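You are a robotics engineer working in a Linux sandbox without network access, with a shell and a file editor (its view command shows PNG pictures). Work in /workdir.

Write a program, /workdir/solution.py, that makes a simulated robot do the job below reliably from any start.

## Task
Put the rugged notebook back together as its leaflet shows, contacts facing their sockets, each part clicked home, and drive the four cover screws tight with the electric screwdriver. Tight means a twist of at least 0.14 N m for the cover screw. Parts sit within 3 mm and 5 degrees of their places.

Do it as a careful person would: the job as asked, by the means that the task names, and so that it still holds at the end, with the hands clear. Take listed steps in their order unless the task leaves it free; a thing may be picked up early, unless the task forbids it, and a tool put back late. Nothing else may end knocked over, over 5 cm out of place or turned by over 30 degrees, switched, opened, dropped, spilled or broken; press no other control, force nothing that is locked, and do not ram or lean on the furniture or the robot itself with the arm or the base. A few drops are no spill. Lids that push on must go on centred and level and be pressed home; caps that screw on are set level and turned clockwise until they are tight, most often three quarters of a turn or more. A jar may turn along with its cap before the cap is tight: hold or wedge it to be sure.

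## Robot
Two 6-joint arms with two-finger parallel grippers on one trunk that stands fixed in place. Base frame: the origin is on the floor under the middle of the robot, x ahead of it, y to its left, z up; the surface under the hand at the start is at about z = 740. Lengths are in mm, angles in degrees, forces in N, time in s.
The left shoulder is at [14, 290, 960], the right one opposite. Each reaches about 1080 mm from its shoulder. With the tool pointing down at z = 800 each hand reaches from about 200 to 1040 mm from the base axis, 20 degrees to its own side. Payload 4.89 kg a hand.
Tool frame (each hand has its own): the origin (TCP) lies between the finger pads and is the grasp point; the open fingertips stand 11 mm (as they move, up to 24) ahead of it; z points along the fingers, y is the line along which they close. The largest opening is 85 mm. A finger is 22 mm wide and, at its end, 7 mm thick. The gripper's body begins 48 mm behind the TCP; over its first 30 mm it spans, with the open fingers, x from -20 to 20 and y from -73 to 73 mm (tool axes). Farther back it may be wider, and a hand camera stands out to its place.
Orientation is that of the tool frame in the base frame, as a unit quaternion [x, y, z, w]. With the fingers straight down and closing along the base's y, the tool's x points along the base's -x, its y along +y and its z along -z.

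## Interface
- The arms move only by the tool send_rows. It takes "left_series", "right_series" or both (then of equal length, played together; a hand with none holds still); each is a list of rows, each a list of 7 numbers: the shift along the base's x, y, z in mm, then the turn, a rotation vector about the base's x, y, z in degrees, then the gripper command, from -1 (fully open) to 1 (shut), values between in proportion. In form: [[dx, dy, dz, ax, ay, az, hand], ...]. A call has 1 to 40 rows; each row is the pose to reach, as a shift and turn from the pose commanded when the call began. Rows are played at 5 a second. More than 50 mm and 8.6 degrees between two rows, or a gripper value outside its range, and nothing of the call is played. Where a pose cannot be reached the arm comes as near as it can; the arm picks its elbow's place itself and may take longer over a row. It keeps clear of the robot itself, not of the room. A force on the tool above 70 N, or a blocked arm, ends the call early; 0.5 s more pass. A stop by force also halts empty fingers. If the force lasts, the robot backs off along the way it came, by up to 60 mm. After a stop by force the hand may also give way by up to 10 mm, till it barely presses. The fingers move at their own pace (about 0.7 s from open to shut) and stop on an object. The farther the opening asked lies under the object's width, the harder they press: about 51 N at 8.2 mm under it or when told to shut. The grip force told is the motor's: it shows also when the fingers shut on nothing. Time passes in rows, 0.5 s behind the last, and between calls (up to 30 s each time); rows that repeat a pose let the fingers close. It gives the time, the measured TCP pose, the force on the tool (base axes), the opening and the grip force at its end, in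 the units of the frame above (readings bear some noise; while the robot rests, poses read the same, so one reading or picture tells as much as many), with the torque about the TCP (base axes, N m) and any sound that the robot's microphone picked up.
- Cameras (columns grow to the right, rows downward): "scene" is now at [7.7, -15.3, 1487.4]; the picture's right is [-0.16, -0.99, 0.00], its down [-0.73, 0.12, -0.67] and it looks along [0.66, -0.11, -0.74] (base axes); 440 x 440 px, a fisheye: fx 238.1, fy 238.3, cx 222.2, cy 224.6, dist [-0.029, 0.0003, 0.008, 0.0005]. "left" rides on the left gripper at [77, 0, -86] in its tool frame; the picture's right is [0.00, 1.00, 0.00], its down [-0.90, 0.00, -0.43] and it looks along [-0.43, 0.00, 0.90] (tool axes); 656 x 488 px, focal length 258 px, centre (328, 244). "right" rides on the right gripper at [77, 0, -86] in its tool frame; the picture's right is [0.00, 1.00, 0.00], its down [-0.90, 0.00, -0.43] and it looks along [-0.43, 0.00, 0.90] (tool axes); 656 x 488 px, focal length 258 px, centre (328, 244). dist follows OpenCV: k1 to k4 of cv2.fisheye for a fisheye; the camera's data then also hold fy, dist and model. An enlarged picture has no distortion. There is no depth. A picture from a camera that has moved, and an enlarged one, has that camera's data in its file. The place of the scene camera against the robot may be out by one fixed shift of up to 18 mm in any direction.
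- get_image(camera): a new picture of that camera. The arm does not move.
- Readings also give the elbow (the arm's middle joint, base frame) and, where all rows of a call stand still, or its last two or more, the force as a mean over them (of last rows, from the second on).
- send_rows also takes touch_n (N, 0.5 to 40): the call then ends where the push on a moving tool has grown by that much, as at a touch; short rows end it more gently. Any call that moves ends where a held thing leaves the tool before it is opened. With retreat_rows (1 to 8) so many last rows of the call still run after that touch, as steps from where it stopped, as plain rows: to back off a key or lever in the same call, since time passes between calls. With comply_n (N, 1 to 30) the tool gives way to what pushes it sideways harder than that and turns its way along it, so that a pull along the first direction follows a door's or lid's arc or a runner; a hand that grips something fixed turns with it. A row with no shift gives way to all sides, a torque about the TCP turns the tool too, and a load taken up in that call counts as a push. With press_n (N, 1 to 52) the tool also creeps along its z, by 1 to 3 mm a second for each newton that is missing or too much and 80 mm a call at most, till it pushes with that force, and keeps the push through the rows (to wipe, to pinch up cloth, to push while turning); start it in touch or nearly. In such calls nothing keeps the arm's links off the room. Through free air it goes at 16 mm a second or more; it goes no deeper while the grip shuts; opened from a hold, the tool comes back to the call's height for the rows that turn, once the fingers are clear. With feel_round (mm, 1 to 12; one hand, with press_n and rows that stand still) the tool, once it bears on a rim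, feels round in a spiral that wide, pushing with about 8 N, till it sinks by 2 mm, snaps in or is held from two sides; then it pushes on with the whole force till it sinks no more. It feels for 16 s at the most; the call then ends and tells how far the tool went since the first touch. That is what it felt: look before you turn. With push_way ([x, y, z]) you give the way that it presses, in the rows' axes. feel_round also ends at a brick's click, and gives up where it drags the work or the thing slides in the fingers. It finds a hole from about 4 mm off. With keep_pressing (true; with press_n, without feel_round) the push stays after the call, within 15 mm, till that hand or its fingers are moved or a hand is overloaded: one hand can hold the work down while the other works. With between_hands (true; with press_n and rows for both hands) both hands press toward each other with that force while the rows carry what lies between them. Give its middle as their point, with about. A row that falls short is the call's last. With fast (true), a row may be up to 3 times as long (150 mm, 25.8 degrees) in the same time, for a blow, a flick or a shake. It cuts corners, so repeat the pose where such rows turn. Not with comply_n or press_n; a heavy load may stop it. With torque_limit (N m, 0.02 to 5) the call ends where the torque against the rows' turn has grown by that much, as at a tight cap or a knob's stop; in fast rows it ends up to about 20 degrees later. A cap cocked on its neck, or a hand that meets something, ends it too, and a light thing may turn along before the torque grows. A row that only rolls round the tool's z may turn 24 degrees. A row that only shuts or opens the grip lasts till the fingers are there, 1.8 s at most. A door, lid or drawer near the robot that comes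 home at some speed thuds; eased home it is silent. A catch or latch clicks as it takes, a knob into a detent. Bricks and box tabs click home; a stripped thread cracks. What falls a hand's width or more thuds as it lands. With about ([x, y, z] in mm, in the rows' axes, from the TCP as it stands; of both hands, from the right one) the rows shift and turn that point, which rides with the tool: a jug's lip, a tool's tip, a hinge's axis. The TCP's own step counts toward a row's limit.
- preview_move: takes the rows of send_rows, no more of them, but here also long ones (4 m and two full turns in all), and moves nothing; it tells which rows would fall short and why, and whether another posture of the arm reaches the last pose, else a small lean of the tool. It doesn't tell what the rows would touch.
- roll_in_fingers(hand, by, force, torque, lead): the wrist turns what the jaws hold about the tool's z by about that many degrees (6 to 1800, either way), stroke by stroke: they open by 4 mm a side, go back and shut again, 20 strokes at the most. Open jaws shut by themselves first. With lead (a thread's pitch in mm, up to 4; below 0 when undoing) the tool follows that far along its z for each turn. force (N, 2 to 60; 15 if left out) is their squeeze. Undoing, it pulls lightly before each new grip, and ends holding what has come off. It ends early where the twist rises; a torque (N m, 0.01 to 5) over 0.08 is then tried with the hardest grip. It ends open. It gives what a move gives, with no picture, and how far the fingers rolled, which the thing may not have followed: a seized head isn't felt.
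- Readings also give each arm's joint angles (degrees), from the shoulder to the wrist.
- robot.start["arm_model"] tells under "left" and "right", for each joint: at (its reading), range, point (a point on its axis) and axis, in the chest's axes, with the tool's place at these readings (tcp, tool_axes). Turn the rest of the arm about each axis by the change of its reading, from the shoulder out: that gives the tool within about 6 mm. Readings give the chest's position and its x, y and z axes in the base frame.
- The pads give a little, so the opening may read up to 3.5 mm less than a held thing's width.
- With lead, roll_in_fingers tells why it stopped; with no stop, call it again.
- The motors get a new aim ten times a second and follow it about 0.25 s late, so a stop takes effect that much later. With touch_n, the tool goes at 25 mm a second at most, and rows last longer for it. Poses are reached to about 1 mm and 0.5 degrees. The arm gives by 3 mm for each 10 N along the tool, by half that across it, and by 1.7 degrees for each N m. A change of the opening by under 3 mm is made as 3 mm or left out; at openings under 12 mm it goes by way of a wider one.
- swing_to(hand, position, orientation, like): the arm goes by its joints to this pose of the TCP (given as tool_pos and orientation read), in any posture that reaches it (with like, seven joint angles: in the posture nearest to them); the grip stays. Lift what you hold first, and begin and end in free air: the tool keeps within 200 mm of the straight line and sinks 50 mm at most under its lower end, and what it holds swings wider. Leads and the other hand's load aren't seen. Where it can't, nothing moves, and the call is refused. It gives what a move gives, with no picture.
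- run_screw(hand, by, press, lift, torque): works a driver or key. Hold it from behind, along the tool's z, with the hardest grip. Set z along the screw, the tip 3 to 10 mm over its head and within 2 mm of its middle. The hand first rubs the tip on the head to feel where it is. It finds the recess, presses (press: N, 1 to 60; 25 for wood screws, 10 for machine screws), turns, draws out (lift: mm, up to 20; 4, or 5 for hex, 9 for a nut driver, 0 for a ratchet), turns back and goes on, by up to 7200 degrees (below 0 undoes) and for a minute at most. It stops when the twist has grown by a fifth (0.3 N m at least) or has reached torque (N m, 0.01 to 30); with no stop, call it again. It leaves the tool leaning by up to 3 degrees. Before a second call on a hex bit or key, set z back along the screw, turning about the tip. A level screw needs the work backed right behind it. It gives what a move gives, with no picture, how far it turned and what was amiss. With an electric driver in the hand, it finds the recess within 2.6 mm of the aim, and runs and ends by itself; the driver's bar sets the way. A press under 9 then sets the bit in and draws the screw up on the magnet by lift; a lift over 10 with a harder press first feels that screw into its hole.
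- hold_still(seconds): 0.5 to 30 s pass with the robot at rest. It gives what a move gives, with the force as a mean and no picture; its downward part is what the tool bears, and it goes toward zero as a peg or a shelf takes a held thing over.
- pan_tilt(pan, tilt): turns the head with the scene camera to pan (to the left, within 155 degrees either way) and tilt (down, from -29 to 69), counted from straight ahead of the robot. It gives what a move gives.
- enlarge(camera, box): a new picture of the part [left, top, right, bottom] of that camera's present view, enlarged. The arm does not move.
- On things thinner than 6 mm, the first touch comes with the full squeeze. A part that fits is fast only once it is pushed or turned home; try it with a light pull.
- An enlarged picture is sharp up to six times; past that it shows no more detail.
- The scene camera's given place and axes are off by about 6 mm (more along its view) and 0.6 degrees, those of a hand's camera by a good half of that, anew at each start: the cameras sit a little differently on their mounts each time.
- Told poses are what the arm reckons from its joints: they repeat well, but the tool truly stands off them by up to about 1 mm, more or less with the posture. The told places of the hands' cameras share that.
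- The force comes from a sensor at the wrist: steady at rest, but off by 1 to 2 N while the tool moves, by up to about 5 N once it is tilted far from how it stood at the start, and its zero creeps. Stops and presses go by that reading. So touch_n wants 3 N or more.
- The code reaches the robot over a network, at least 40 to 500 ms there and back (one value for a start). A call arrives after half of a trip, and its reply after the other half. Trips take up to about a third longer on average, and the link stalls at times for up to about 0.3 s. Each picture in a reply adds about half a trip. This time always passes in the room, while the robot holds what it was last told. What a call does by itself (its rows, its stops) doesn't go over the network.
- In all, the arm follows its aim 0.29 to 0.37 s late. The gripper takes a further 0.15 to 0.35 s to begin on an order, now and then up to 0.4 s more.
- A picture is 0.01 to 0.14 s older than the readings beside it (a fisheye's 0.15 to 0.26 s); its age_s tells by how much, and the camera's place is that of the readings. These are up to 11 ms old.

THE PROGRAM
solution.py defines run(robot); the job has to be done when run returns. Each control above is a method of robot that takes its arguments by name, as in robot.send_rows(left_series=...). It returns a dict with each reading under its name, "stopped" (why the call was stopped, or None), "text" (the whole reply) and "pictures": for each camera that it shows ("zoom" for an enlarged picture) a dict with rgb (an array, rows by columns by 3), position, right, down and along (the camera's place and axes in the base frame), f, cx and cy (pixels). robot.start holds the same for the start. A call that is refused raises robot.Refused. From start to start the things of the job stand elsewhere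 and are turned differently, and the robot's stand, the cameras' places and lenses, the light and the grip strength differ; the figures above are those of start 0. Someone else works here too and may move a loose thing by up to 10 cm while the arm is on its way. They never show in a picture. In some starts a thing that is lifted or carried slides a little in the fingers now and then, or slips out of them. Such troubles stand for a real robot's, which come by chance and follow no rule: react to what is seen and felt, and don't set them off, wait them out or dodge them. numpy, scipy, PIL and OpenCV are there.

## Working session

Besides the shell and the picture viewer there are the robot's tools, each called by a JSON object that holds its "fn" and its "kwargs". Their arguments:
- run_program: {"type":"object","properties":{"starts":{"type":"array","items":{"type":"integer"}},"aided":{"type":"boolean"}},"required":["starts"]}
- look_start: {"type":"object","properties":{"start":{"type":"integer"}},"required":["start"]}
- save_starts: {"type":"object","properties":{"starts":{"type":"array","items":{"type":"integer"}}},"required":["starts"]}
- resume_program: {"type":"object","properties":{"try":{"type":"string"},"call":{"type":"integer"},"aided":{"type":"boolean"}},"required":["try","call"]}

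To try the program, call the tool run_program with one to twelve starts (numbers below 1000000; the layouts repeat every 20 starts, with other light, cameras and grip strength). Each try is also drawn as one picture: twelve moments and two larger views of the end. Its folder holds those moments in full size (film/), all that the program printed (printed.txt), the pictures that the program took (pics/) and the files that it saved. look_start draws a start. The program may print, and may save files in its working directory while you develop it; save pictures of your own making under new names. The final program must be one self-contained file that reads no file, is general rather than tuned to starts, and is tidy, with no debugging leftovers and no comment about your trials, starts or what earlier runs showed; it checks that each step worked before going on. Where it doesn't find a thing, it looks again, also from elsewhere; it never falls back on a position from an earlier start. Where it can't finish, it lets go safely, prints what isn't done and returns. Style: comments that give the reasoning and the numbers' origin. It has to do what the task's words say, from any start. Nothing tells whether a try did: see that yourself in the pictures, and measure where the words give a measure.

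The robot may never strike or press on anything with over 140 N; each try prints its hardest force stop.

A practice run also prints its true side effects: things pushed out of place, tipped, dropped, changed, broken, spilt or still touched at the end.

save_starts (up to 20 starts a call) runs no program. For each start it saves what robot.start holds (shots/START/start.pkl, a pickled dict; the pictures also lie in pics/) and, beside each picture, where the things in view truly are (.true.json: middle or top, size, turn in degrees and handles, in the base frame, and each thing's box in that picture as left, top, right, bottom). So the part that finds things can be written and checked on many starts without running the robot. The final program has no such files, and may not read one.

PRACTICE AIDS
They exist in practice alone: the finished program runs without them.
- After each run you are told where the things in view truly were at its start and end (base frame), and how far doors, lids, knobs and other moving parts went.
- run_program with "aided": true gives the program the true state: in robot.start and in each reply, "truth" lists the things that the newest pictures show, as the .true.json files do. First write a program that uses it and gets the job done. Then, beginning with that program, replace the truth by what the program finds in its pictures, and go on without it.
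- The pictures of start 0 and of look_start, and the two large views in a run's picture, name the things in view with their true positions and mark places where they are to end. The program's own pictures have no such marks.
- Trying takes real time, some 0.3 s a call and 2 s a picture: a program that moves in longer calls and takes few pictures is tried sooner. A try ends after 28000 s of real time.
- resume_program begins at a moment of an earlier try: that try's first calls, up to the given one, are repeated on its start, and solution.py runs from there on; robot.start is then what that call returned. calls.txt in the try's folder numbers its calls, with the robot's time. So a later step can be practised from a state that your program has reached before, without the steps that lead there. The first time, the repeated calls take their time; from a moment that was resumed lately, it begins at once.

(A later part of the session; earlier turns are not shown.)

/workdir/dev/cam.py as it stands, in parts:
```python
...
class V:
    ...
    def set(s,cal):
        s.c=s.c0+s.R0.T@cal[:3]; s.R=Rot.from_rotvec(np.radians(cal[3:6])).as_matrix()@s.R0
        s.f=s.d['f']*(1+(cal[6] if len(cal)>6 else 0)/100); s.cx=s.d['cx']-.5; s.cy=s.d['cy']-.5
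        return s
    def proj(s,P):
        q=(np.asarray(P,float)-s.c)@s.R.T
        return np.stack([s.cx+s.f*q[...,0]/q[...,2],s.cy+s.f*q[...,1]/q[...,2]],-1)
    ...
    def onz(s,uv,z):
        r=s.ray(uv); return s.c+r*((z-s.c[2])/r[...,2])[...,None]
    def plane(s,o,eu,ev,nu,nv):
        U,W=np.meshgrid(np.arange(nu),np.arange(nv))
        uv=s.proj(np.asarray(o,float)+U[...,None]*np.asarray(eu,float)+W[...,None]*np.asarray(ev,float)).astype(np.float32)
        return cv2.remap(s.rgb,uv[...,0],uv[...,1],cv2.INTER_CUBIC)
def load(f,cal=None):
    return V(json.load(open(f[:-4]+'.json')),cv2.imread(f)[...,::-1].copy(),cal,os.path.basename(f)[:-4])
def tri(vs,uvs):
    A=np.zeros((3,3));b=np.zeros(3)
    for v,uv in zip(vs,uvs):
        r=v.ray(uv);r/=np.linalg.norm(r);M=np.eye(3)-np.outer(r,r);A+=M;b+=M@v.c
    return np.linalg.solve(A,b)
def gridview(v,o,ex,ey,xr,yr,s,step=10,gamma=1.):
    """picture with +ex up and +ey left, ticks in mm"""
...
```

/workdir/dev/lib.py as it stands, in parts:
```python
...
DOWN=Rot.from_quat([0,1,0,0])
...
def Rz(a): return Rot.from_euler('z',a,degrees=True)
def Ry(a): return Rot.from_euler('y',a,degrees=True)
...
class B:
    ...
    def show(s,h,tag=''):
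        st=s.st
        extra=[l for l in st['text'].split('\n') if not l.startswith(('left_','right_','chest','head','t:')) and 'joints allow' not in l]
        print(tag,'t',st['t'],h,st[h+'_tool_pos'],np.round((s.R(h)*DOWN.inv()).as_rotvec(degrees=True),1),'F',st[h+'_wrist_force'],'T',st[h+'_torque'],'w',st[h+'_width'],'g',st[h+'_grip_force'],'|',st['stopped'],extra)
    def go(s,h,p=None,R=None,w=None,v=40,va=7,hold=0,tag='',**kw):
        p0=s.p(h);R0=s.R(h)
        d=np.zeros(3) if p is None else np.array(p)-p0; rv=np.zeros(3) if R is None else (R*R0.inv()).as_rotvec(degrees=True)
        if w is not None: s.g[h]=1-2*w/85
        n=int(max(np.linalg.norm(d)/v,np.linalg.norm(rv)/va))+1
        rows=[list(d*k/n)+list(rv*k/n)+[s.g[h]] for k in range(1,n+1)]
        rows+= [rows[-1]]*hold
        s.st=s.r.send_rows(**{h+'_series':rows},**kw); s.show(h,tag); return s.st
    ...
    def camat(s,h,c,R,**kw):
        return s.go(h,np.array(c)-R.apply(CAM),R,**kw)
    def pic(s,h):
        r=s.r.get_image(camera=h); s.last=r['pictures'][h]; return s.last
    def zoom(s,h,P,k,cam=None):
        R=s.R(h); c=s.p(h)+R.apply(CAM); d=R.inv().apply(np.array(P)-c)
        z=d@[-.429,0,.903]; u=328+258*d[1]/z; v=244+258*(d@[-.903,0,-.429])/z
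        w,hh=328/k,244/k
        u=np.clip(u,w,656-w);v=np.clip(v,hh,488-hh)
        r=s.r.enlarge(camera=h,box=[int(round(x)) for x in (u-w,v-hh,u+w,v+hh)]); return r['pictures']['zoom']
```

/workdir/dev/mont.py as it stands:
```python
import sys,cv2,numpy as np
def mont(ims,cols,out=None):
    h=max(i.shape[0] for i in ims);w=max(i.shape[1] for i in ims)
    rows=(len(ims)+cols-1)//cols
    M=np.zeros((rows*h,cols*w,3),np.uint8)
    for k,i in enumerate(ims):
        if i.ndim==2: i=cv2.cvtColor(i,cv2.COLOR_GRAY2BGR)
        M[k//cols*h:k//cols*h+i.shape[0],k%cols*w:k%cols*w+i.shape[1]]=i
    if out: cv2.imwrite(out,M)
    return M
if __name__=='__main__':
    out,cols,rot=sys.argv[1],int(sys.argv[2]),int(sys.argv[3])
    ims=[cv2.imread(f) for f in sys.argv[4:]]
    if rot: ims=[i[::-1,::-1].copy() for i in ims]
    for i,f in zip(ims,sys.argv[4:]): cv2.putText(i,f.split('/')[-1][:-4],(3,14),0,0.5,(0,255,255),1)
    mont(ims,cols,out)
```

{"fn": "run_program", "kwargs": {"starts": [3,1,12], "aided": true}}

```text
start 3: the program ran to its end; ended at 102 s after 74 calls; force stops 0; side effects: none; picture: runs/006_start3/film.png
truly, at the start (base frame, mm): short memory module middle [691.0, 83.0, 756.0], turned -108.0 degrees; tabbed hard disk middle [667.0, 307.0, 749.0], turned -165.0 degrees; flat battery pack middle [371.0, 268.0, 748.0], turned 63.0 degrees; modular optical drive middle [505.0, 232.0, 771.0], turned 180.0 degrees; vented base cover middle [448.0, -401.0, 747.0], turned -13.0 degrees; cover screw middle [716.0, -270.0, 752.0], turned -124.0 degrees; cover screw middle [699.0, -295.0, 752.0], turned -124.0 degrees; cover screw middle [682.0, -320.0, 752.0], turned -124.0 degrees; cover screw middle [665.0, -345.0, 752.0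], turned -124.0 degrees; electric cross screwdriver middle [682.0, -81.0, 899.0], turned -94.0 degrees; way bar (green end pushed in: it drives in; red: o middle [677.0, -81.0, 848.0], slid to 5.0 (shut -5.0, open 5.0); foam rib middle [691.0, 83.0, 747.0], turned -108.0 degrees; rugged notebook middle [490.0, -70.0, 765.0], turned -90.0 degrees; electric cross screwdriver shaft middle [682.0, -81.0, 795.0], turned to 0.0 degrees (shut 0.0, open 360.0); blue screw stand middle [690.0, -308.0, 745.0], turned -124.0 degrees; tool block middle [683.0, -81.0, 775.0], turned -94.0 degrees
truly, at the end (base frame, mm): short memory module middle [691.0, 83.0, 756.0], turned -108.0 degrees; tabbed hard disk middle [667.0, 307.0, 749.0], turned -165.0 degrees; flat battery pack middle [371.0, 268.0, 748.0], turned 63.0 degrees; modular optical drive middle [505.0, 232.0, 771.0], turned 180.0 degrees; vented base cover middle [448.0, -401.0, 747.0], turned -13.0 degrees; cover screw middle [716.0, -270.0, 752.0], turned -124.0 degrees; cover screw middle [682.0, -320.0, 752.0], turned -124.0 degrees; cover screw middle [665.0, -345.0, 752.0], turned -124.0 degrees; electric cross screwdriver middle [682.0, -81.0, 899.0], turned -94.0 degrees; rugged notebook middle [490.0, -70.0, 765.0], turned -90.0 degrees; way bar (green end pushed in: it drives in; red: o middle [677.0, -81.0, 848.0], slid to 5.0 (shut -5.0, open 5.0); long memory module middle [580.0, 546.0, 765.0], turned -90.0 degrees; long memory module middle [580.0, 572.0, 765.0], turned -90.0 degrees; heat sink middle [580.0, 455.0, 760.0], turned -90.0 degrees; boot stick middle [370.0, 510.0, 767.0], turned -90.0 degrees; long memory module middle [580.0, 598.0, 765.0], turned -90.0 degrees
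truly, parts that move: way bar (green end pushed in: it drives in; red: o slides from -5 (shut) to 5 (open) mm: 5 at the start, 5 to 5 on the way, 5 at the end; electric cross screwdriver shaft turns from 0 (shut) to 360 (open) degrees: 0 at the start, 0 to 0 on the way, 0 at the end
 899.7] [0.5 0.1 0.2] F [-0.1, 0.3, -0.2] T [-0.04, -0.02, 0.0] w 85.1 g 0.1 | None []
 t 71.6 right [489.5, -100.0, 910.3] [-0.1  0.  89.6] F [-0.2, -0.1, -0.2] T [0.01, -0.03, -0.02] w 85.1 g 0.1 | None []
 t 72.7 right [489.5, -100.0, 910.3] [-0.1  0.  89.6] F [-0.3, -0.2, -0.2] T [0.02, -0.03, -0.01] w 85.1 g 0.1 | None []
 t 74.9 right [490.9, -101.6, 890.0] [-19.9  19.4  88.8] F [-1.9, 0.5, -1.7] T [-0.13, -0.26, 0.11] w 85.1 g 0.0 | None []
 t 76.0 right [490.8, -101.4, 899.6] [-19.9  19.4  88.8] F [-1.8, 0.2, -2.1] T [-0.1, -0.23, 0.11] w 85.1 g 0.0 | None []
 t 79.9 right [490.1, -141.5, 906.2] [  14.7  -14.7 -160.4] F [-1.3, -1.1, -0.3] T [0.14, -0.17, 0.05] w 85.1 g 0.2 | None ['right hand out of reach, approached as far as the arm can: row 16 (row 16: joint 6 at its end (1 is at the shoulder); short by 2.0 mm and 4.0 degrees)']
 t 81.0 right [490.1, -141.6, 906.1] [  14.8  -14.9 -160.5] F [-1.4, -0.9, -0.1] T [0.11, -0.18, 0.06] w 85.1 g 0.1 | None []
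 t 82.0 right [489.1, -141.3, 906.0] [  14.8  -14.9 -160.5] F [-1.1, -0.9, -0.2] T [0.13, -0.16, 0.05] w 85.1 g 0.0 | None ['right hand out of reach, approached as far as the arm can: row 1 (row 1: joint 6 at its end (1 is at the shoulder); short by 3.0 mm and 7.0 degrees)']
 t 83.1 right [489.1, -141.3, 905.9] [  14.8  -14.9 -160.5] F [-1.1, -0.9, -0.1] T [0.12, -0.16, 0.06] w 85.1 g 0.0 | None []
 t 84.1 right [488.9, -140.5, 906.1] [  14.8  -14.9 -160.5] F [-1.1, -0.9, 0.0] T [0.11, -0.15, 0.03] w 85.1 g 0.2 | None ['right hand out of reach, approached as far as the arm can: row 1 (row 1: joint 6 at its end (1 is at the shoulder); short by 5.0 mm and 7.0 degrees)']
 t 85.2 right [488.9, -140.5, 906.2] [  14.8  -14.9 -160.5] F [-1.0, -0.8, -0.1] T [0.1, -0.14, 0.03] w 85.1 g 0.0 | None []
 t 91.0 right [533.2, -91.8, 862.3] [-3.6  9.8 45.1] F [-0.4, 0.9, -0.6] T [-0.13, -0.05, 0.04] w 85.1 g 0.1 | None []
 t 92.1 right [533.2, -91.8, 899.7] [-3.7  9.7 45. ] F [-0.7, 1.0, -1.2] T [-0.15, -0.07, 0.03] w 85.1 g 0.1 | None []
 t 96.0 right [533.3, -177.9, 862.2] [  4.1   9.8 -44.8] F [0.2, 1.1, 0.4] T [-0.15, 0.04, 0.0] w 85.1 g 0.0 | None []
 t 97.2 right [533.1, -178.2, 899.6] [  4.1   9.7 -44.7] F [0.4, 1.0, 0.2] T [-0.13, 0.05, 0.0] w 85.1 g 0.0 | None []
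 t 99.9 right [437.9, -134.9, 893.9] [ -0.1 -10.2   0.1] F [-0.1, -1.2, 0.7] T [0.16, 0.01, 0.02] w 85.1 g 0.1 | None []
 t 101.7 right [437.8, -134.6, 1049.6] [-0.2  0.1 -0.2] F [-0.3, 0.2, -0.2] T [-0.02, -0.03, -0.01] w 85.1 g 0.0 | None []

start 1: the program ran to its end; ended at 108 s after 74 calls; force stops 0; side effects: none; picture: runs/006_start1/film.png
truly, at the start (base frame, mm): short memory module middle [793.0, 285.0, 756.0], turned -75.0 degrees; tabbed hard disk middle [745.0, 421.0, 749.0], turned -95.0 degrees; flat battery pack middle [489.0, 392.0, 748.0], turned -83.0 degrees; modular optical drive middle [618.0, 421.0, 771.0], turned -179.0 degrees; vented base cover middle [536.0, -219.0, 747.0], turned -91.0 degrees; cover screw middle [681.0, -201.0, 752.0], turned -90.0 degrees; cover screw middle [681.0, -231.0, 752.0], turned -90.0 degrees; cover screw middle [681.0, -261.0, 752.0], turned -90.0 degrees; cover screw middle [682.0, -291.0, 752.0], turned -90.0 degrees; electric cross screwdriver middle [790.0, 90.0, 899.0], turned -79.0 degrees; blue screw stand middle [681.0, -246.0, 745.0], turned -90.0 degrees; rugged notebook middle [590.0, 80.0, 765.0], turned -90.0 degrees; electric cross screwdriver shaft middle [791.0, 90.0, 795.0], turned to 0.0 degrees (shut 0.0, open 360.0); yellow power lead middle [690.0, -505.0, 743.0]; foam rib middle [793.0, 285.0, 747.0], turned -75.0 degrees; yellow power plug middle [795.0, -445.0, 745.0], turned -90.0 degrees
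truly, at the end (base frame, mm): short memory module middle [793.0, 285.0, 756.0], turned -75.0 degrees; tabbed hard disk middle [745.0, 421.0, 749.0], turned -95.0 degrees; flat battery pack middle [489.0, 392.0, 748.0], turned -83.0 degrees; modular optical drive middle [618.0, 421.0, 771.0], turned -179.0 degrees; vented base cover middle [536.0, -219.0, 747.0], turned -91.0 degrees; cover screw middle [681.0, -201.0, 752.0], turned -90.0 degrees; cover screw middle [681.0, -231.0, 752.0], turned -90.0 degrees; cover screw middle [681.0, -261.0, 752.0], turned -90.0 degrees; cover screw middle [682.0, -291.0, 752.0], turned -90.0 degrees; electric cross screwdriver middle [790.0, 90.0, 899.0], turned -79.0 degrees; rugged notebook middle [590.0, 80.0, 765.0], turned -90.0 degrees; way bar (green end pushed in: it drives in; red: o middle [786.0, 89.0, 848.0], slid to 5.0 (shut -5.0, open 5.0); boot stick middle [470.0, 660.0, 767.0], turned -90.0 degrees; electric cross screwdriver shaft middle [791.0, 90.0, 795.0], turned to 0.0 degrees (shut 0.0, open 360.0); cooler fan middle [540.0, 605.0, 748.0], turned -90.0 degrees; tool block middle [792.0, 90.0, 775.0], turned -79.0 degrees
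truly, parts that move: electric cross screwdriver shaft turns from 0 (shut) to 360 (open) degrees: 0 at the start, 0 to 0 on the way, 0 at the end; way bar (green end pushed in: it drives in; red: o slides from -5 (shut) to 5 (open) mm: 5 at the start, 5 to 5 on the way, 5 at the end
 None []
 t 61.1 right [623.6, 14.9, 909.3] [ 0.1 25.   0.1] F [-0.5, -0.9, 0.3] T [0.13, -0.1, -0.02] w 85.1 g 0.1 | None []
 t 63.3 right [666.6, 14.5, 914.8] [-0.1  0.   0. ] F [-0.7, 0.0, -0.5] T [-0.01, -0.09, 0.0] w 85.1 g 0.1 | None []
 t 64.8 right [666.6, 14.5, 914.7] [-0.1  0.   0. ] F [-0.6, -0.1, -0.2] T [0.0, -0.08, 0.0] w 85.1 g 0.1 | None []
 t 66.8 right [565.9, 15.5, 891.0] [-0.1  0.   0. ] F [-0.2, -0.1, 0.1] T [0.03, -0.01, 0.0] w 85.1 g 0.0 | None []
 t 68.1 right [565.8, 15.6, 899.8] [-0.1  0.   0. ] F [-0.2, -0.3, -0.2] T [0.05, -0.01, -0.01] w 85.1 g 0.1 | None []
 t 72.1 right [590.1, 49.9, 910.4] [-0.1  0.1 89.8] F [-0.3, -0.1, 0.0] T [0.01, -0.05, 0.0] w 85.1 g 0.0 | None []
 t 73.3 right [590.1, 49.8, 910.4] [-0.1  0.1 89.8] F [-0.5, -0.5, 0.0] T [0.06, -0.08, 0.01] w 85.1 g 0.1 | None []
 t 75.6 right [590.6, 48.8, 890.1] [-19.5  19.5  88.5] F [0.3, -0.3, 0.2] T [0.09, 0.05, 0.03] w 85.1 g 0.1 | None []
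 t 76.8 right [590.5, 48.7, 900.1] [-19.5  19.5  88.5] F [0.0, -0.4, -0.2] T [0.09, 0.01, 0.02] w 85.1 g 0.0 | None []
 t 83.5 right [589.9, -19.9, 909.5] [ -0.1  -0.1 -90. ] F [-0.6, 0.3, 0.0] T [-0.04, -0.07, 0.0] w 85.1 g 0.0 | None []
 t 84.7 right [589.9, -19.9, 909.5] [ -0.1  -0.1 -90. ] F [-0.5, 0.1, -0.1] T [0.0, -0.04, 0.0] w 85.1 g 0.1 | None []
 t 87.0 right [589.6, -19.6, 910.5] [ 20.1  19.5 -88.4] F [-1.3, -0.5, 0.4] T [0.0, -0.16, -0.11] w 85.1 g 0.1 | None []
 t 88.2 right [589.5, -19.6, 910.5] [ 20.1  19.5 -88.4] F [-1.2, -0.4, 0.3] T [0.0, -0.15, -0.1] w 85.1 g 0.2 | None []
 t 92.5 right [667.5, 15.9, 1003.3] [-0.2  0.  -0.3] F [-0.6, -0.5, -0.2] T [0.08, -0.07, -0.01] w 85.1 g 0.0 | None []
 t 93.7 right [667.5, 15.9, 1003.4] [-0.1  0.  -0.3] F [-0.5, -0.3, -0.1] T [0.04, -0.07, -0.01] w 85.1 g 0.1 | None []
 t 96.5 right [632.8, 58.0, 862.4] [-4.1  9.4 45. ] F [-0.1, -0.4, -0.2] T [0.08, 0.0, 0.02] w 85.1 g 0.1 | None []
 t 97.8 right [632.6, 57.9, 899.4] [-4.1  9.4 45. ] F [-0.2, -0.7, -0.2] T [0.11, -0.02, -0.01] w 85.1 g 0.0 | None []
 t 101.8 right [633.4, -28.1, 862.1] [  4.    9.4 -44.7] F [-0.4, -0.2, -0.1] T [0.03, -0.04, -0.01] w 85.1 g 0.0 | None []
 t 103.1 right [633.6, -27.9, 900.5] [  4.    9.4 -44.7] F [-0.6, -0.3, -0.1] T [0.05, -0.08, -0.02] w 85.1 g 0.0 | None []
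 t 105.9 right [537.0, 15.0, 892.8] [ -0.1 -10.1   0. ] F [0.0, -0.6, -0.1] T [0.1, 0.02, 0.0] w 85.1 g 0.0 | None []
 t 107.9 right [537.0, 14.3, 1050.8] [0. 0. 0.] F [-0.6, -0.1, -0.3] T [0.03, -0.07, -0.01] w 85.1 g 0.1 | None []

start 12: the program ran to its end; ended at 109 s after 74 calls; force stops 0; side effects: none; picture: runs/006_start12/film.png
truly, at the start (base frame, mm): short memory module middle [832.0, 208.0, 756.0], turned -97.0 degrees; tabbed hard disk middle [845.0, 306.0, 749.0], turned -92.0 degrees; flat battery pack middle [587.0, 380.0, 748.0], turned -93.0 degrees; modular optical drive middle [704.0, 271.0, 771.0], turned -176.0 degrees; vented base cover middle [655.0, -326.0, 747.0], turned -82.0 degrees; foam block middle [703.0, 274.0, 749.0], turned -86.0 degrees; rugged notebook middle [690.0, -20.0, 765.0], turned -90.0 degrees; electric cross screwdriver middle [909.0, -97.0, 899.0], turned -97.0 degrees; way bar (green end pushed in: it drives in; red: o middle [904.0, -97.0, 848.0], slid to 5.0 (shut -5.0, open 5.0); foam rib middle [832.0, 208.0, 747.0], turned -97.0 degrees; electric cross screwdriver shaft middle [909.0, -97.0, 795.0], turned to 0.0 degrees (shut 0.0, open 360.0); tool block middle [910.0, -97.0, 775.0], turned -97.0 degrees
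truly, at the end (base frame, mm): short memory module middle [832.0, 208.0, 756.0], turned -97.0 degrees; tabbed hard disk middle [845.0, 306.0, 749.0], turned -92.0 degrees; flat battery pack middle [587.0, 380.0, 748.0], turned -93.0 degrees; modular optical drive middle [704.0, 271.0, 771.0], turned -176.0 degrees; vented base cover middle [655.0, -326.0, 747.0], turned -82.0 degrees; cover screw middle [945.0, -200.0, 752.0], turned -95.0 degrees; cover screw middle [942.0, -230.0, 752.0], turned -95.0 degrees; cover screw middle [938.0, -290.0, 752.0], turned -95.0 degrees; electric cross screwdriver middle [909.0, -97.0, 899.0], turned -97.0 degrees; rugged notebook middle [690.0, -20.0, 765.0], turned -90.0 degrees; way bar (green end pushed in: it drives in; red: o middle [904.0, -97.0, 848.0], slid to 5.0 (shut -5.0, open 5.0); stick holder middle [570.0, 560.0, 747.0], turned -90.0 degrees; electric cross screwdriver shaft middle [909.0, -97.0, 795.0], turned to 0.0 degrees (shut 0.0, open 360.0); cooler fan middle [640.0, 505.0, 748.0], turned -90.0 degrees; tool block middle [910.0, -97.0, 775.0], turned -97.0 degrees; processor middle [580.0, 660.0, 755.0], turned -90.0 degrees
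truly, parts that move: way bar (green end pushed in: it drives in; red: o slides from -5 (shut) to 5 (open) mm: 5 at the start, 5 to 5 on the way, 5 at the end; electric cross screwdriver shaft turns from 0 (shut) to 360 (open) degrees: 0 at the start, 0 to 0 on the way, 0 at the end
right [666.4, -84.5, 899.9] [ 0.2  0.1 -0.1] F [-0.1, -0.7, -0.1] T [0.09, -0.01, 0.0] w 85.2 g 0.0 | None []
 t 75.8 right [690.1, -49.5, 910.1] [ 0.   0.  89.8] F [0.1, -0.4, -0.3] T [0.05, 0.02, -0.01] w 85.2 g 0.2 | None []
 t 77.3 right [690.1, -49.5, 910.1] [ 0.   0.  89.8] F [0.0, -0.5, -0.5] T [0.06, 0.0, -0.01] w 85.2 g 0.0 | None []
 t 79.6 right [690.1, -51.3, 889.9] [-19.5  19.7  88.5] F [0.6, -0.2, -0.2] T [0.03, 0.07, -0.06] w 85.2 g 0.0 | None []
 t 81.0 right [689.9, -51.5, 899.9] [-19.5  19.7  88.5] F [0.5, 0.2, -1.0] T [-0.06, 0.06, -0.07] w 85.2 g 0.0 | None []
 t 85.0 right [690.0, -91.2, 905.8] [  15.5  -15.8 -163.2] F [-0.5, 0.0, -0.4] T [0.01, -0.05, 0.0] w 85.2 g 0.0 | None ['right hand out of reach, approached as far as the arm can: row 16 (row 16: joint 6 at its end (1 is at the shoulder); short by 4.0 mm and 7.0 degrees)']
 t 86.4 right [689.9, -91.1, 905.7] [  15.5  -15.8 -163.2] F [-0.5, -0.2, -0.4] T [0.04, -0.04, 0.0] w 85.2 g 0.1 | None []
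 t 87.5 right [689.0, -89.8, 906.0] [  15.6  -16.  -163.2] F [-0.1, -0.3, -0.4] T [0.05, 0.0, -0.01] w 85.2 g 0.1 | None ['right hand out of reach, approached as far as the arm can: row 1 (row 1: joint 6 at its end (1 is at the shoulder); short by 3.0 mm and 7.0 degrees)']
 t 88.9 right [689.0, -89.9, 906.0] [  15.5  -15.8 -163.2] F [-0.1, -0.2, -0.2] T [0.04, 0.0, -0.01] w 85.2 g 0.1 | None []
 t 90.0 right [689.0, -89.0, 906.1] [  15.6  -16.  -163.2] F [-0.3, -0.1, -0.3] T [0.02, -0.02, -0.01] w 85.2 g 0.1 | None ['right hand out of reach, approached as far as the arm can: row 1 (row 1: joint 6 at its end (1 is at the shoulder); short by 5.0 mm and 7.0 degrees)']
 t 91.5 right [689.0, -89.0, 906.1] [  15.5  -15.8 -163.2] F [-0.1, 0.0, -0.4] T [0.01, 0.0, -0.02] w 85.2 g 0.0 | None []
 t 97.4 right [732.9, -42.2, 861.5] [-3.9  9.4 45.2] F [0.0, -0.5, -0.4] T [0.05, 0.0, 0.0] w 85.2 g 0.0 | None []
 t 98.8 right [733.1, -42.4, 900.7] [-4.   9.3 45.2] F [0.3, -0.3, -0.4] T [0.03, 0.05, -0.03] w 85.2 g 0.2 | None []
 t 102.8 right [733.5, -128.0, 861.6] [  4.    9.5 -45.1] F [-0.1, -0.1, 0.1] T [0.0, -0.01, 0.01] w 85.2 g 0.0 | None []
 t 104.2 right [733.5, -128.0, 900.2] [  4.    9.5 -45.1] F [-0.3, -0.1, 0.2] T [0.0, -0.05, 0.0] w 85.2 g 0.0 | None []
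 t 107.3 right [637.0, -84.8, 893.4] [ -0.2 -10.1   0.2] F [0.1, -0.8, 0.1] T [0.12, 0.04, 0.02] w 85.2 g 0.0 | None []
 t 109.2 right [637.3, -84.9, 1050.2] [ 0.1  0.  -0.1] F [-0.3, -0.2, 0.0] T [0.03, -0.04, -0.01] w 85.2 g 0.0 | None []
```

```bash
cd /workdir; sed -i "s/        print(tag,'t'/        print(file=open('log.txt','a'),*(tag,'t'/; s/'|',st\['stopped'\],extra)/'|',st['stopped'],extra))/" dev/lib.py; cat > dev/ba2.py <<'E'
import sys,pickle; sys.path.insert(0,'/workdir/dev')
from cam import *
np.set_printoptions(suppress=True,linewidth=200)
def track(ref,v,N,z=759.5,s=3.):
    o=np.array([N[0]+85,N[1]+10,z]); n=(int(150*s),int(170*s))
    g=lambda v: cv2.cvtColor(v.plane(o,[0,-1/s,0],[-1/s,0,0],*n),cv2.COLOR_RGB2GRAY)
    a,b=g(ref),g(v); P=[];Q=[]
    for r in range(50,n[1]-50,25):
        for c in range(50,n[0]-50,25):
            m=cv2.matchTemplate(b[r-50:r+50,c-50:c+50],a[r-20:r+20,c-20:c+20],cv2.TM_CCOEFF_NORMED)
            _,mx,_,(x,y)=cv2.minMaxLoc(m)
            if mx<.8 or not(0<x<60 and 0<y<60): continue
            dx=.5*(m[y,x-1]-m[y,x+1])/(m[y,x-1]-2*m[y,x]+m[y,x+1]);dy=.5*(m[y-1,x]-m[y+1,x])/(m[y-1,x]-2*m[y,x]+m[y+1,x])
            P.append(o+[-r/s,-c/s,0]);Q.append(o+[-(r+y+dy-30)/s,-(c+x+dx-30)/s,0])
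    return (ref.proj(P),v.proj(Q)) if len(P)>5 else None
for run in ('006_start3','006_start1','006_start12'):
    N,out=pickle.load(open(f'runs/{run}/cal.pkl','rb'))
    for h in('left','right'):
        O=[o for o in out if o['h']==h]
        vs=[V(o['z'],o['z']['rgb']) for o in O]
        full=V(O[0]['full'],O[0]['full']['rgb'])
        a,b=track(vs[0],full,N); d=full.onz(b,759.5)-vs[0].onz(a,759.5); A=np.c_[vs[0].onz(a,759.5)[:,:2]-vs[0].c[:2],np.ones(len(a))]
        print(run,h,'full vs zoom',np.linalg.lstsq(A,d[:,:2],rcond=None)[0].T.round(4).ravel())
        x=np.r_[np.zeros(8),759.5]
        for it in range(2):
            M=[(v,track(vs[0],v,N,x[8])) for v in vs[1:]]; M=[(v,m) for v,m in M if m]
            def und(v,uv,k):
                q=(uv-[v.cx,v.cy])/v.f; return [v.cx,v.cy]+v.f*q*(1+k*(q**2).sum(1)[:,None])
            def parts(x):
                for v in vs: v.set(x[:7])
                return [(v.onz(und(v,b,x[7]/100),x[8])-vs[0].onz(und(vs[0],a,x[7]/100),x[8]))[:,:2] for v,(a,b) in M]
            for w in (100,.01):
                s=least_squares(lambda x:np.r_[np.concatenate(parts(x)).ravel(),x[7]*w],x,loss='soft_l1',f_scale=.2); 
                if it: print('  ',s.x.round(3),np.median(abs(s.fun)).round(3))
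            x=s.x; p=parts(x)
        print('   ',[ (len(q),*np.median(q,0).round(2).tolist()) for q in p])
E
python3 dev/ba2.py
```

```text
006_start3 left full vs zoom [-0.0019  0.0015  0.0109 -0.0004  0.0007 -0.035 ]
   [  4.012  -0.694  -3.998  -0.206   1.05   -0.383  -0.094   0.    758.078] 0.103
   [  4.008  -0.765  -3.801  -0.191   1.05   -0.383  -0.151   0.108 758.074] 0.103
    [(225, -0.07, 0.03), (193, 0.1, -0.11), (223, 0.08, -0.14), (228, 0.14, 0.03), (217, -0.01, 0.09), (224, -0.09, -0.56), (224, 0.08, 0.07), (226, 0.05, -0.03), (226, 0.1, -0.14), (175, -0.05, -0.34)]
006_start3 right full vs zoom [ 0.0036 -0.0057 -0.1333  0.      0.0005 -0.076 ]
   [  1.774   0.303  -8.475  -0.236  -0.087   0.353  -0.008  -0.    758.521] 0.087
   [  1.774   0.307  -8.493  -0.236  -0.087   0.353  -0.003  -0.009 758.521] 0.087
    [(230, -0.04, 0.07), (212, -0.27, -0.06), (224, 0.08, 0.05), (231, 0.1, 0.14), (215, -0.34, -0.06), (211, 0.08, -0.06), (212, 0.03, -0.05), (231, 0.02, -0.23), (232, 0.09, 0.07), (193, 0.03, -0.02)]
006_start1 left full vs zoom [-0.0002  0.0004  0.0193 -0.0009 -0.0009 -0.0541]
   [  1.091  -1.919   3.223  -0.015   0.137   0.104  -0.072  -0.    757.382] 0.109
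   [  1.092  -1.868   3.085  -0.026   0.137   0.104  -0.03   -0.072 757.386] 0.108
    [(229, -0.13, 0.04), (198, -0.14, 0.33), (226, -0.08, 0.12), (232, 0.12, -0.07), (221, -0.17, -0.07), (223, 0.16, -0.11), (229, 0.01, 0.01), (232, 0.23, 0.03), (232, -0.16, 0.02), (186, 0.0, 0.22)]
006_start1 right full vs zoom [-0.0003 -0.      0.0379  0.0002 -0.0001  0.0272]
   [  0.855  -0.807  -2.971   0.141  -0.273  -0.521  -0.131   0.    757.336] 0.067
   [  0.855  -0.945  -2.603   0.17   -0.273  -0.522  -0.242   0.194 757.327] 0.065
    [(227, 0.05, -0.06), (199, 0.12, 0.01), (218, -0.15, 0.02), (230, 0.01, -0.02), (217, 0.09, 0.05), (227, -0.22, 0.01), (229, -0.01, -0.04), (230, 0.07, -0.15), (228, 0.04, 0.04), (181, -0.08, 0.21)]
006_start12 left full vs zoom [ 0.0009 -0.0013 -0.0477  0.0008 -0.0014 -0.1147]
   [ -0.846  -1.412  -1.053   0.456   0.049  -0.014   0.384  -0.    757.626] 0.098
   [ -0.847  -1.372  -1.166   0.448   0.049  -0.014   0.415  -0.063 757.629] 0.098
    [(224, -0.02, 0.05), (206, 0.12, -0.35), (217, -0.11, 0.08), (226, 0.23, 0.01), (211, 0.15, 0.08), (212, -0.07, -0.12), (228, -0.02, -0.02), (225, -0.03, -0.14), (224, 0.02, -0.06), (185, -0.12, -0.13)]
006_start12 right full vs zoom [ 0.0012 -0.0026 -0.0099 -0.0003  0.0007  0.123 ]
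   [  1.426  -0.078  -4.01   -0.105   0.17   -0.005  -0.386  -0.    757.081] 0.123
   [  1.433  -0.016  -4.323  -0.118   0.171  -0.005  -0.284  -0.145 757.08 ] 0.122
    [(226, -0.02, 0.07), (216, -0.11, -0.01), (224, -0.08, -0.06), (231, 0.13, -0.19), (210, -0.02, 0.21), (210, 0.3, 0.02), (210, -0.23, -0.22), (231, 0.08, 0.12), (231, -0.24, -0.13), (192, 0.01, 0.11)]
```

```bash
cd /workdir; cat > /tmp/g.py <<'E'
import sys; sys.path.insert(0,'/workdir/dev')
from cam import *
from mont import mont
cal=np.array([4.012,-0.694,-3.998,-0.206,1.05,-0.383,-0.094])
d='runs/005_start3/pics/'
L=lambda k:load(d+f'{k:03d}_zoom.png',cal)
N=np.array([490,-70,0.])
# brass rings
def rings(v):
    hsv=cv2.cvtColor(v.rgb,cv2.COLOR_RGB2HSV)
    return v
import itertools
def pt(*a):
    # (pic,u,v) as seen in the rotated picture
    vs=[L(k) for k,u,w in a]; P=tri(vs,[(655-u,487-w) for k,u,w in a])
    return (P-N).round(1).tolist(),[np.round(np.linalg.norm(v.proj(P)-(655-u,487-w)),1) for v,(k,u,w) in zip(vs,a)]
print('ring near-left',pt((5,873-656,388.5),(12,206,379.5),(18,1817-1312,758-488)))
print('ring near-right',pt((6,1782-1312,383.5),(13,1158-656,371),(19,438,1129.5-976)))
print('ring far-left',pt((7,215.5,583-488),(14,1581-1312,120),(21,800.5-656,1249-976)))
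print('ring far-right',pt((8,1123.5-656,584.5-488),(15,406.5,606-488),(22,1517.5-1312,1128.5-976)))
a=gridview(L(5),N+[0,0,768],[1,0,0],[0,1,0],(-122,-5),(-70,35),8,5,.6)
b=gridview(L(6),N+[0,0,766],[1,0,0],[0,1,0],(-122,-5),(-172,-70),8,5,.6)
mont([a,b],2,'/tmp/a.png')
E
python3 /tmp/g.py
```

```text
ring near-left ([-97.4, 19.0, 777.8], [np.float64(0.5), np.float64(0.6), np.float64(0.9)])
ring near-right ([-98.1, -146.9, 777.3], [np.float64(0.3), np.float64(2.4), np.float64(1.3)])
ring far-left ([98.1, 18.5, 777.8], [np.float64(0.8), np.float64(2.1), np.float64(1.9)])
ring far-right ([97.9, -147.5, 777.3], [np.float64(0.6), np.float64(4.2), np.float64(4.2)])
```

View /tmp/a.png

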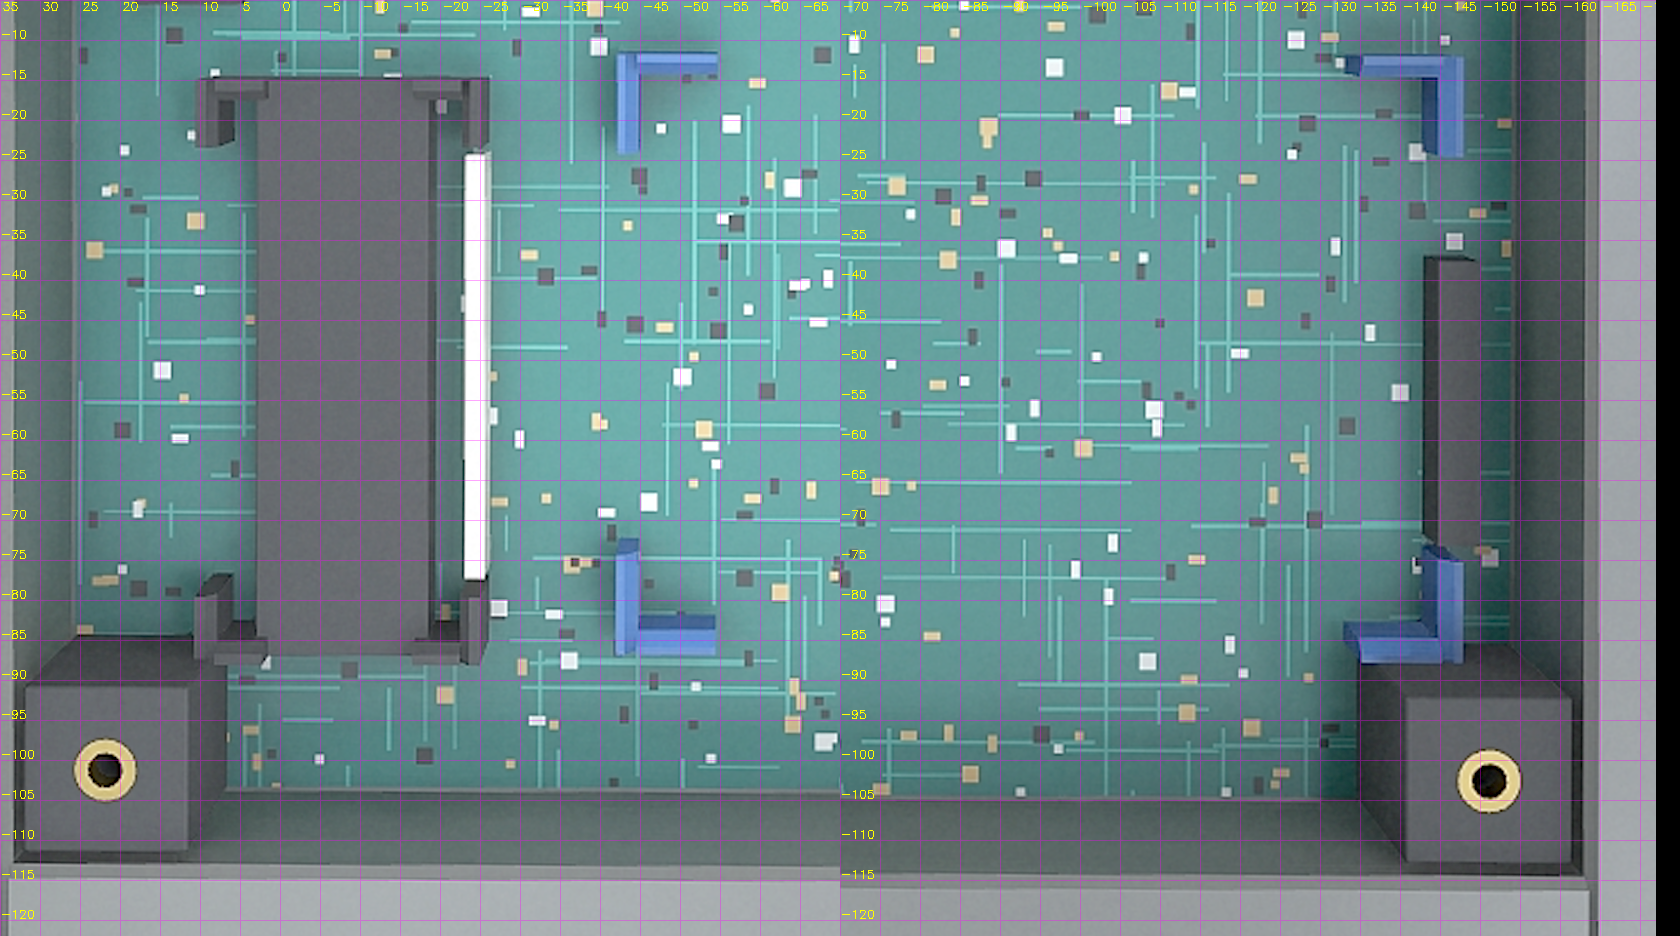

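```bash
cd /workdir; cat > /tmp/g.py <<'E'
import sys; sys.path.insert(0,'/workdir/dev')
from cam import *
from mont import mont
cal=np.array([4.012,-0.694,-3.998,-0.206,1.05,-0.383,-0.094])
d='runs/005_start3/pics/'
L=lambda k:load(d+f'{k:03d}_zoom.png',cal)
N=np.array([490,-70,0.])
ims=[]
for (x,y,z),ks in (((-18,-22,768),(5,12,18)),((-82,-46,766),(5,12,18)),((-82,7,768),(5,12,18)),((82,-6,768),(7,14,21)),((30,-126,768),(8,15,22)),((-16,-142,766),(6,13,19))):
    for k in ks:
        ims.append(gridview(L(k),N+[0,0,z],[1,0,0],[0,1,0],(x-11,x+11),(y-11,y+11),14,2,.6))
mont(ims,6,'/tmp/a.png')
for k in (5,12,18): print(L(k).c-N)
E
python3 /tmp/g.py
```

```text
[-4.08014672e-01 -5.49899913e+01  1.02419754e+03]
[-172.12221235  -54.68249931  973.48957515]
[  4.00864963 153.23239998 973.19240723]
```

View /tmp/a.png

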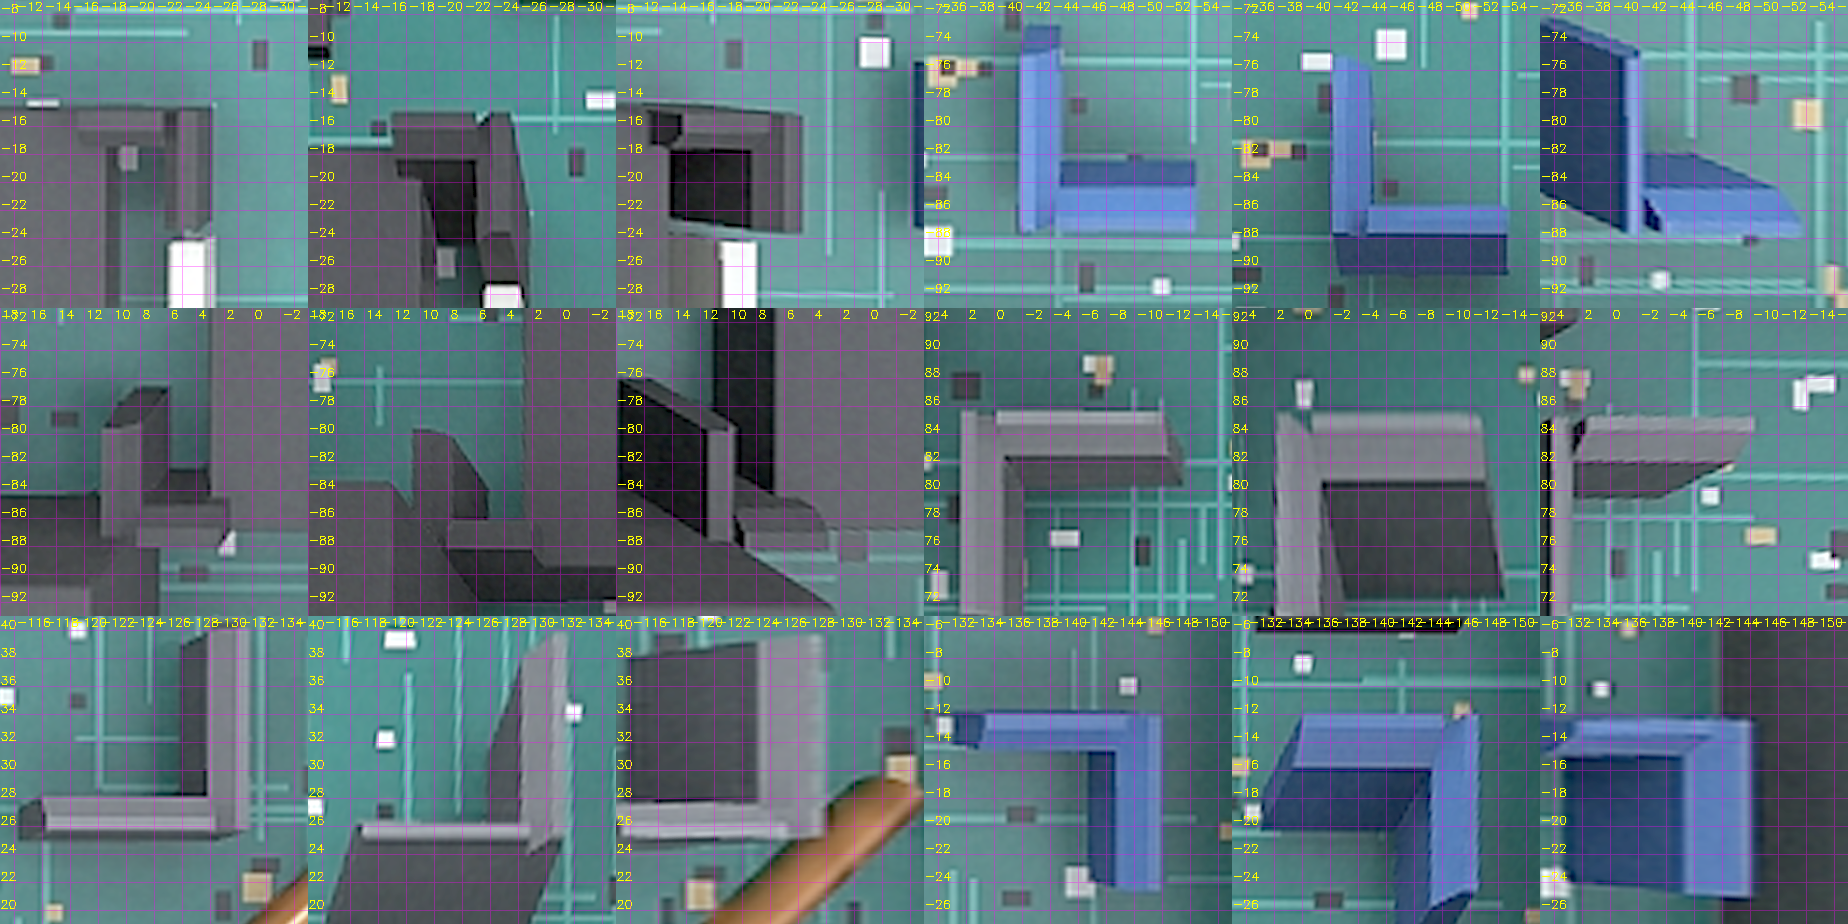

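```bash
cd /workdir; cat > solution.py <<'E'
import sys; sys.path.insert(0,'/workdir/dev')
from lib import *
def run(robot):
    b=B(robot); h='left'
    N=np.array([490,-70,0.])
    b.go('right',[500,-450,1050],DOWN)
    V=Ry(25.4)*DOWN
    b.go(h,[505,250,1000],Rz(-90)*DOWN)
    b.go(h,[505,230,850],Rz(-90)*Ry(-25)*DOWN,hold=2); b.pic(h); b.zoom(h,N+[15,170,772],3);b.zoom(h,N+[70,170,772],6);b.zoom(h,N+[-45,170,772],6)
    b.go(h,[505,380,850],Rz(-90)*Ry(-25)*DOWN,hold=2); b.zoom(h,[505,300,770],2.2);b.zoom(h,N+[15,170,772],6)
    b.go(h,[505,250,900],DOWN)
    b.go(h,[400,230,830],Ry(-20)*DOWN,hold=2); b.zoom(h,[440,230,765],2); b.zoom(h,[440,300,765],6); b.zoom(h,[440,165,765],6)
    b.go(h,[500,400,1050],DOWN)
    h='right'
    b.go(h,[560,-81,1000],DOWN)
    b.go(h,[560,-81,900],Ry(-25)*DOWN,hold=2); b.pic(h); b.zoom(h,[682,-81,840],3)
    b.go(h,[560,-81,1080],DOWN)
    b.camat(h,[682,-81,1150],V,hold=2); b.zoom(h,[682,-81,966],4)
    b.go(h,[682,-250,1080],Rz(90)*DOWN)
    b.go(h,[682,-200,900],Rz(90)*Ry(-25)*DOWN,hold=2); b.pic(h); b.zoom(h,[682,-81,840],3)
    b.go(h,[682,-300,900],DOWN)
    b.camat(h,[690,-308,940],V,hold=2); b.zoom(h,[690,-308,755],3)
    b.camat(h,[570,-308,910],DOWN,hold=2); b.zoom(h,[690,-308,755],4)
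    b.camat(h,[448,-401,1020],V,hold=2); b.zoom(h,[448,-401,745],1.5)
    b.camat(h,[330,-401,950],DOWN,hold=2); b.zoom(h,[448,-401,745],1.5); b.zoom(h,[448,-401,745],4)
E
```

```text
(no output)
```

{"fn": "run_program", "kwargs": {"starts": [3]}}

```text
start 3: the program ran to its end; ended at 46 s after 37 calls; force stops 0; side effects: none; picture: runs/007_start3/film.png
truly, at the start (base frame, mm): short memory module middle [691.0, 83.0, 756.0], turned -108.0 degrees; tabbed hard disk middle [667.0, 307.0, 749.0], turned -165.0 degrees; flat battery pack middle [371.0, 268.0, 748.0], turned 63.0 degrees; modular optical drive middle [505.0, 232.0, 771.0], turned 180.0 degrees; vented base cover middle [448.0, -401.0, 747.0], turned -13.0 degrees; cover screw middle [716.0, -270.0, 752.0], turned -124.0 degrees; cover screw middle [699.0, -295.0, 752.0], turned -124.0 degrees; cover screw middle [682.0, -320.0, 752.0], turned -124.0 degrees; cover screw middle [665.0, -345.0, 752.0], turned -124.0 degrees; electric cross screwdriver middle [682.0, -81.0, 899.0], turned -94.0 degrees; way bar (green end pushed in: it drives in; red: o middle [677.0, -81.0, 848.0], slid to 5.0 (shut -5.0, open 5.0); foam rib middle [691.0, 83.0, 747.0], turned -108.0 degrees; rugged notebook middle [490.0, -70.0, 765.0], turned -90.0 degrees; electric cross screwdriver shaft middle [682.0, -81.0, 795.0], turned to 0.0 degrees (shut 0.0, open 360.0); blue screw stand middle [690.0, -308.0, 745.0], turned -124.0 degrees; tool block middle [683.0, -81.0, 775.0], turned -94.0 degrees
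truly, at the end (base frame, mm): short memory module middle [691.0, 83.0, 756.0], turned -108.0 degrees; tabbed hard disk middle [667.0, 307.0, 749.0], turned -165.0 degrees; flat battery pack middle [371.0, 268.0, 748.0], turned 63.0 degrees; modular optical drive middle [505.0, 232.0, 771.0], turned 180.0 degrees; vented base cover middle [448.0, -401.0, 747.0], turned -13.0 degrees; heat sink middle [580.0, 455.0, 760.0], turned -90.0 degrees; cooler fan middle [440.0, 455.0, 748.0], turned -90.0 degrees; blue screw stand middle [690.0, -308.0, 745.0], turned -124.0 degrees; boot stick middle [370.0, 510.0, 767.0], turned -90.0 degrees; long memory module middle [580.0, 546.0, 765.0], turned -90.0 degrees; yellow power lead middle [590.0, -655.0, 743.0]; long memory module middle [580.0, 572.0, 765.0], turned -90.0 degrees; stick holder middle [370.0, 510.0, 747.0], turned -90.0 degrees; long memory module middle [580.0, 598.0, 765.0], turned -90.0 degrees; memory holder middle [580.0, 585.0, 746.0], turned -90.0 degrees; yellow power plug middle [695.0, -595.0, 745.0], turned -90.0 degrees
truly, parts that move: way bar (green end pushed in: it drives in; red: o slides from -5 (shut) to 5 (open) mm: 5 at the start, 5 to 5 on the way, 5 at the end; electric cross screwdriver shaft turns from 0 (shut) to 360 (open) degrees: 0 at the start, 0 to 0 on the way, 0 at the end
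```

```bash
cd /workdir; ls runs/007_start3/pics/*.png | xargs -n1 basename | tr '\n' ' '; cut -c1-70,130- runs/007_start3/log.txt | grep -v 'None \[\]'; f=(runs/007_start3/pics/*zoom.png); python3 dev/mont.py /tmp/a.png 3 1 ${f[@]:0:8} ; python3 dev/mont.py /tmp/b.png 3 1 ${f[@]:8:8}
```

```text
000_left.png 000_right.png 000_scene.png 005_left.png 006_zoom.png 007_zoom.png 008_zoom.png 010_zoom.png 011_zoom.png 015_zoom.png 016_zoom.png 017_zoom.png 022_right.png 023_zoom.png 027_zoom.png 031_right.png 032_zoom.png 036_zoom.png 038_zoom.png 040_zoom.png 043_zoom.png 044_zoom.png  t 1.3 right [499.7, -450.1, 1049.9] [ 0.  -0.2  0.1] F [-0.1, -0.4, 0
 t 4.8 left [504.6, 250.3, 999.6] [ -0.1  -0.1 -89.8] F [0.6, -1.0, -0
 t 6.7 left [505.1, 229.6, 850.5] [-19.3 -19.5 -88.5] F [-0.5, -0.7, -
 t 9.3 left [504.9, 380.3, 850.1] [-19.3 -19.5 -88.5] F [-0.2, -1.4, -
 t 13.3 left [505.2, 249.7, 900.3] [-0.1 -0.2 -0.1] F [0.0, -0.2, -0.5
 t 15.3 left [400.2, 230.2, 829.3] [ -0.1 -20.    0. ] F [0.6, -0.8, 0
 t 18.1 left [499.8, 399.9, 1049.9] [-0.2 -0.1  0. ] F [-0.3, -0.3, -0
 t 21.1 right [559.8, -80.8, 999.8] [0.  0.  0.1] F [-0.1, 0.0, -0.1] 
 t 23.0 right [559.9, -81.5, 900.4] [ -0.1 -25.    0. ] F [-0.5, -3.1,
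 t 25.1 right [559.8, -81.2, 1079.8] [ 0.1 -0.1 -0.3] F [-0.1, 0.0, -0
 t 27.3 right [715.1, -80.6, 1039.2] [ 0.  25.7 -0.1] F [0.7, 2.5, -0.
 t 31.0 right [681.9, -250.0, 1080.4] [ 0.3 -0.1 90. ] F [0.0, 0.5, 0.
 t 33.1 right [681.8, -200.0, 900.0] [ 19.6 -19.5  88.7] F [1.7, -0.7,
 t 37.0 right [682.6, -299.6, 900.5] [-0.5  0.  -0.1] F [0.0, 0.1, 0.1
 t 39.0 right [722.5, -308.8, 828.4] [ 0.3 25.4  0. ] F [0.3, 2.9, -0.
 t 41.1 right [646.9, -308.2, 824.3] [-0.3  0.2  0.1] F [0.1, -0.1, -0
 t 43.6 right [480.6, -400.3, 909.3] [ 0.1 25.3 -0.1] F [0.6, 3.4, -1.
 t 45.7 right [407.1, -401.1, 864.1] [ 0.2 -0.1 -0.2] F [0.2, 0.4, 0.3
```

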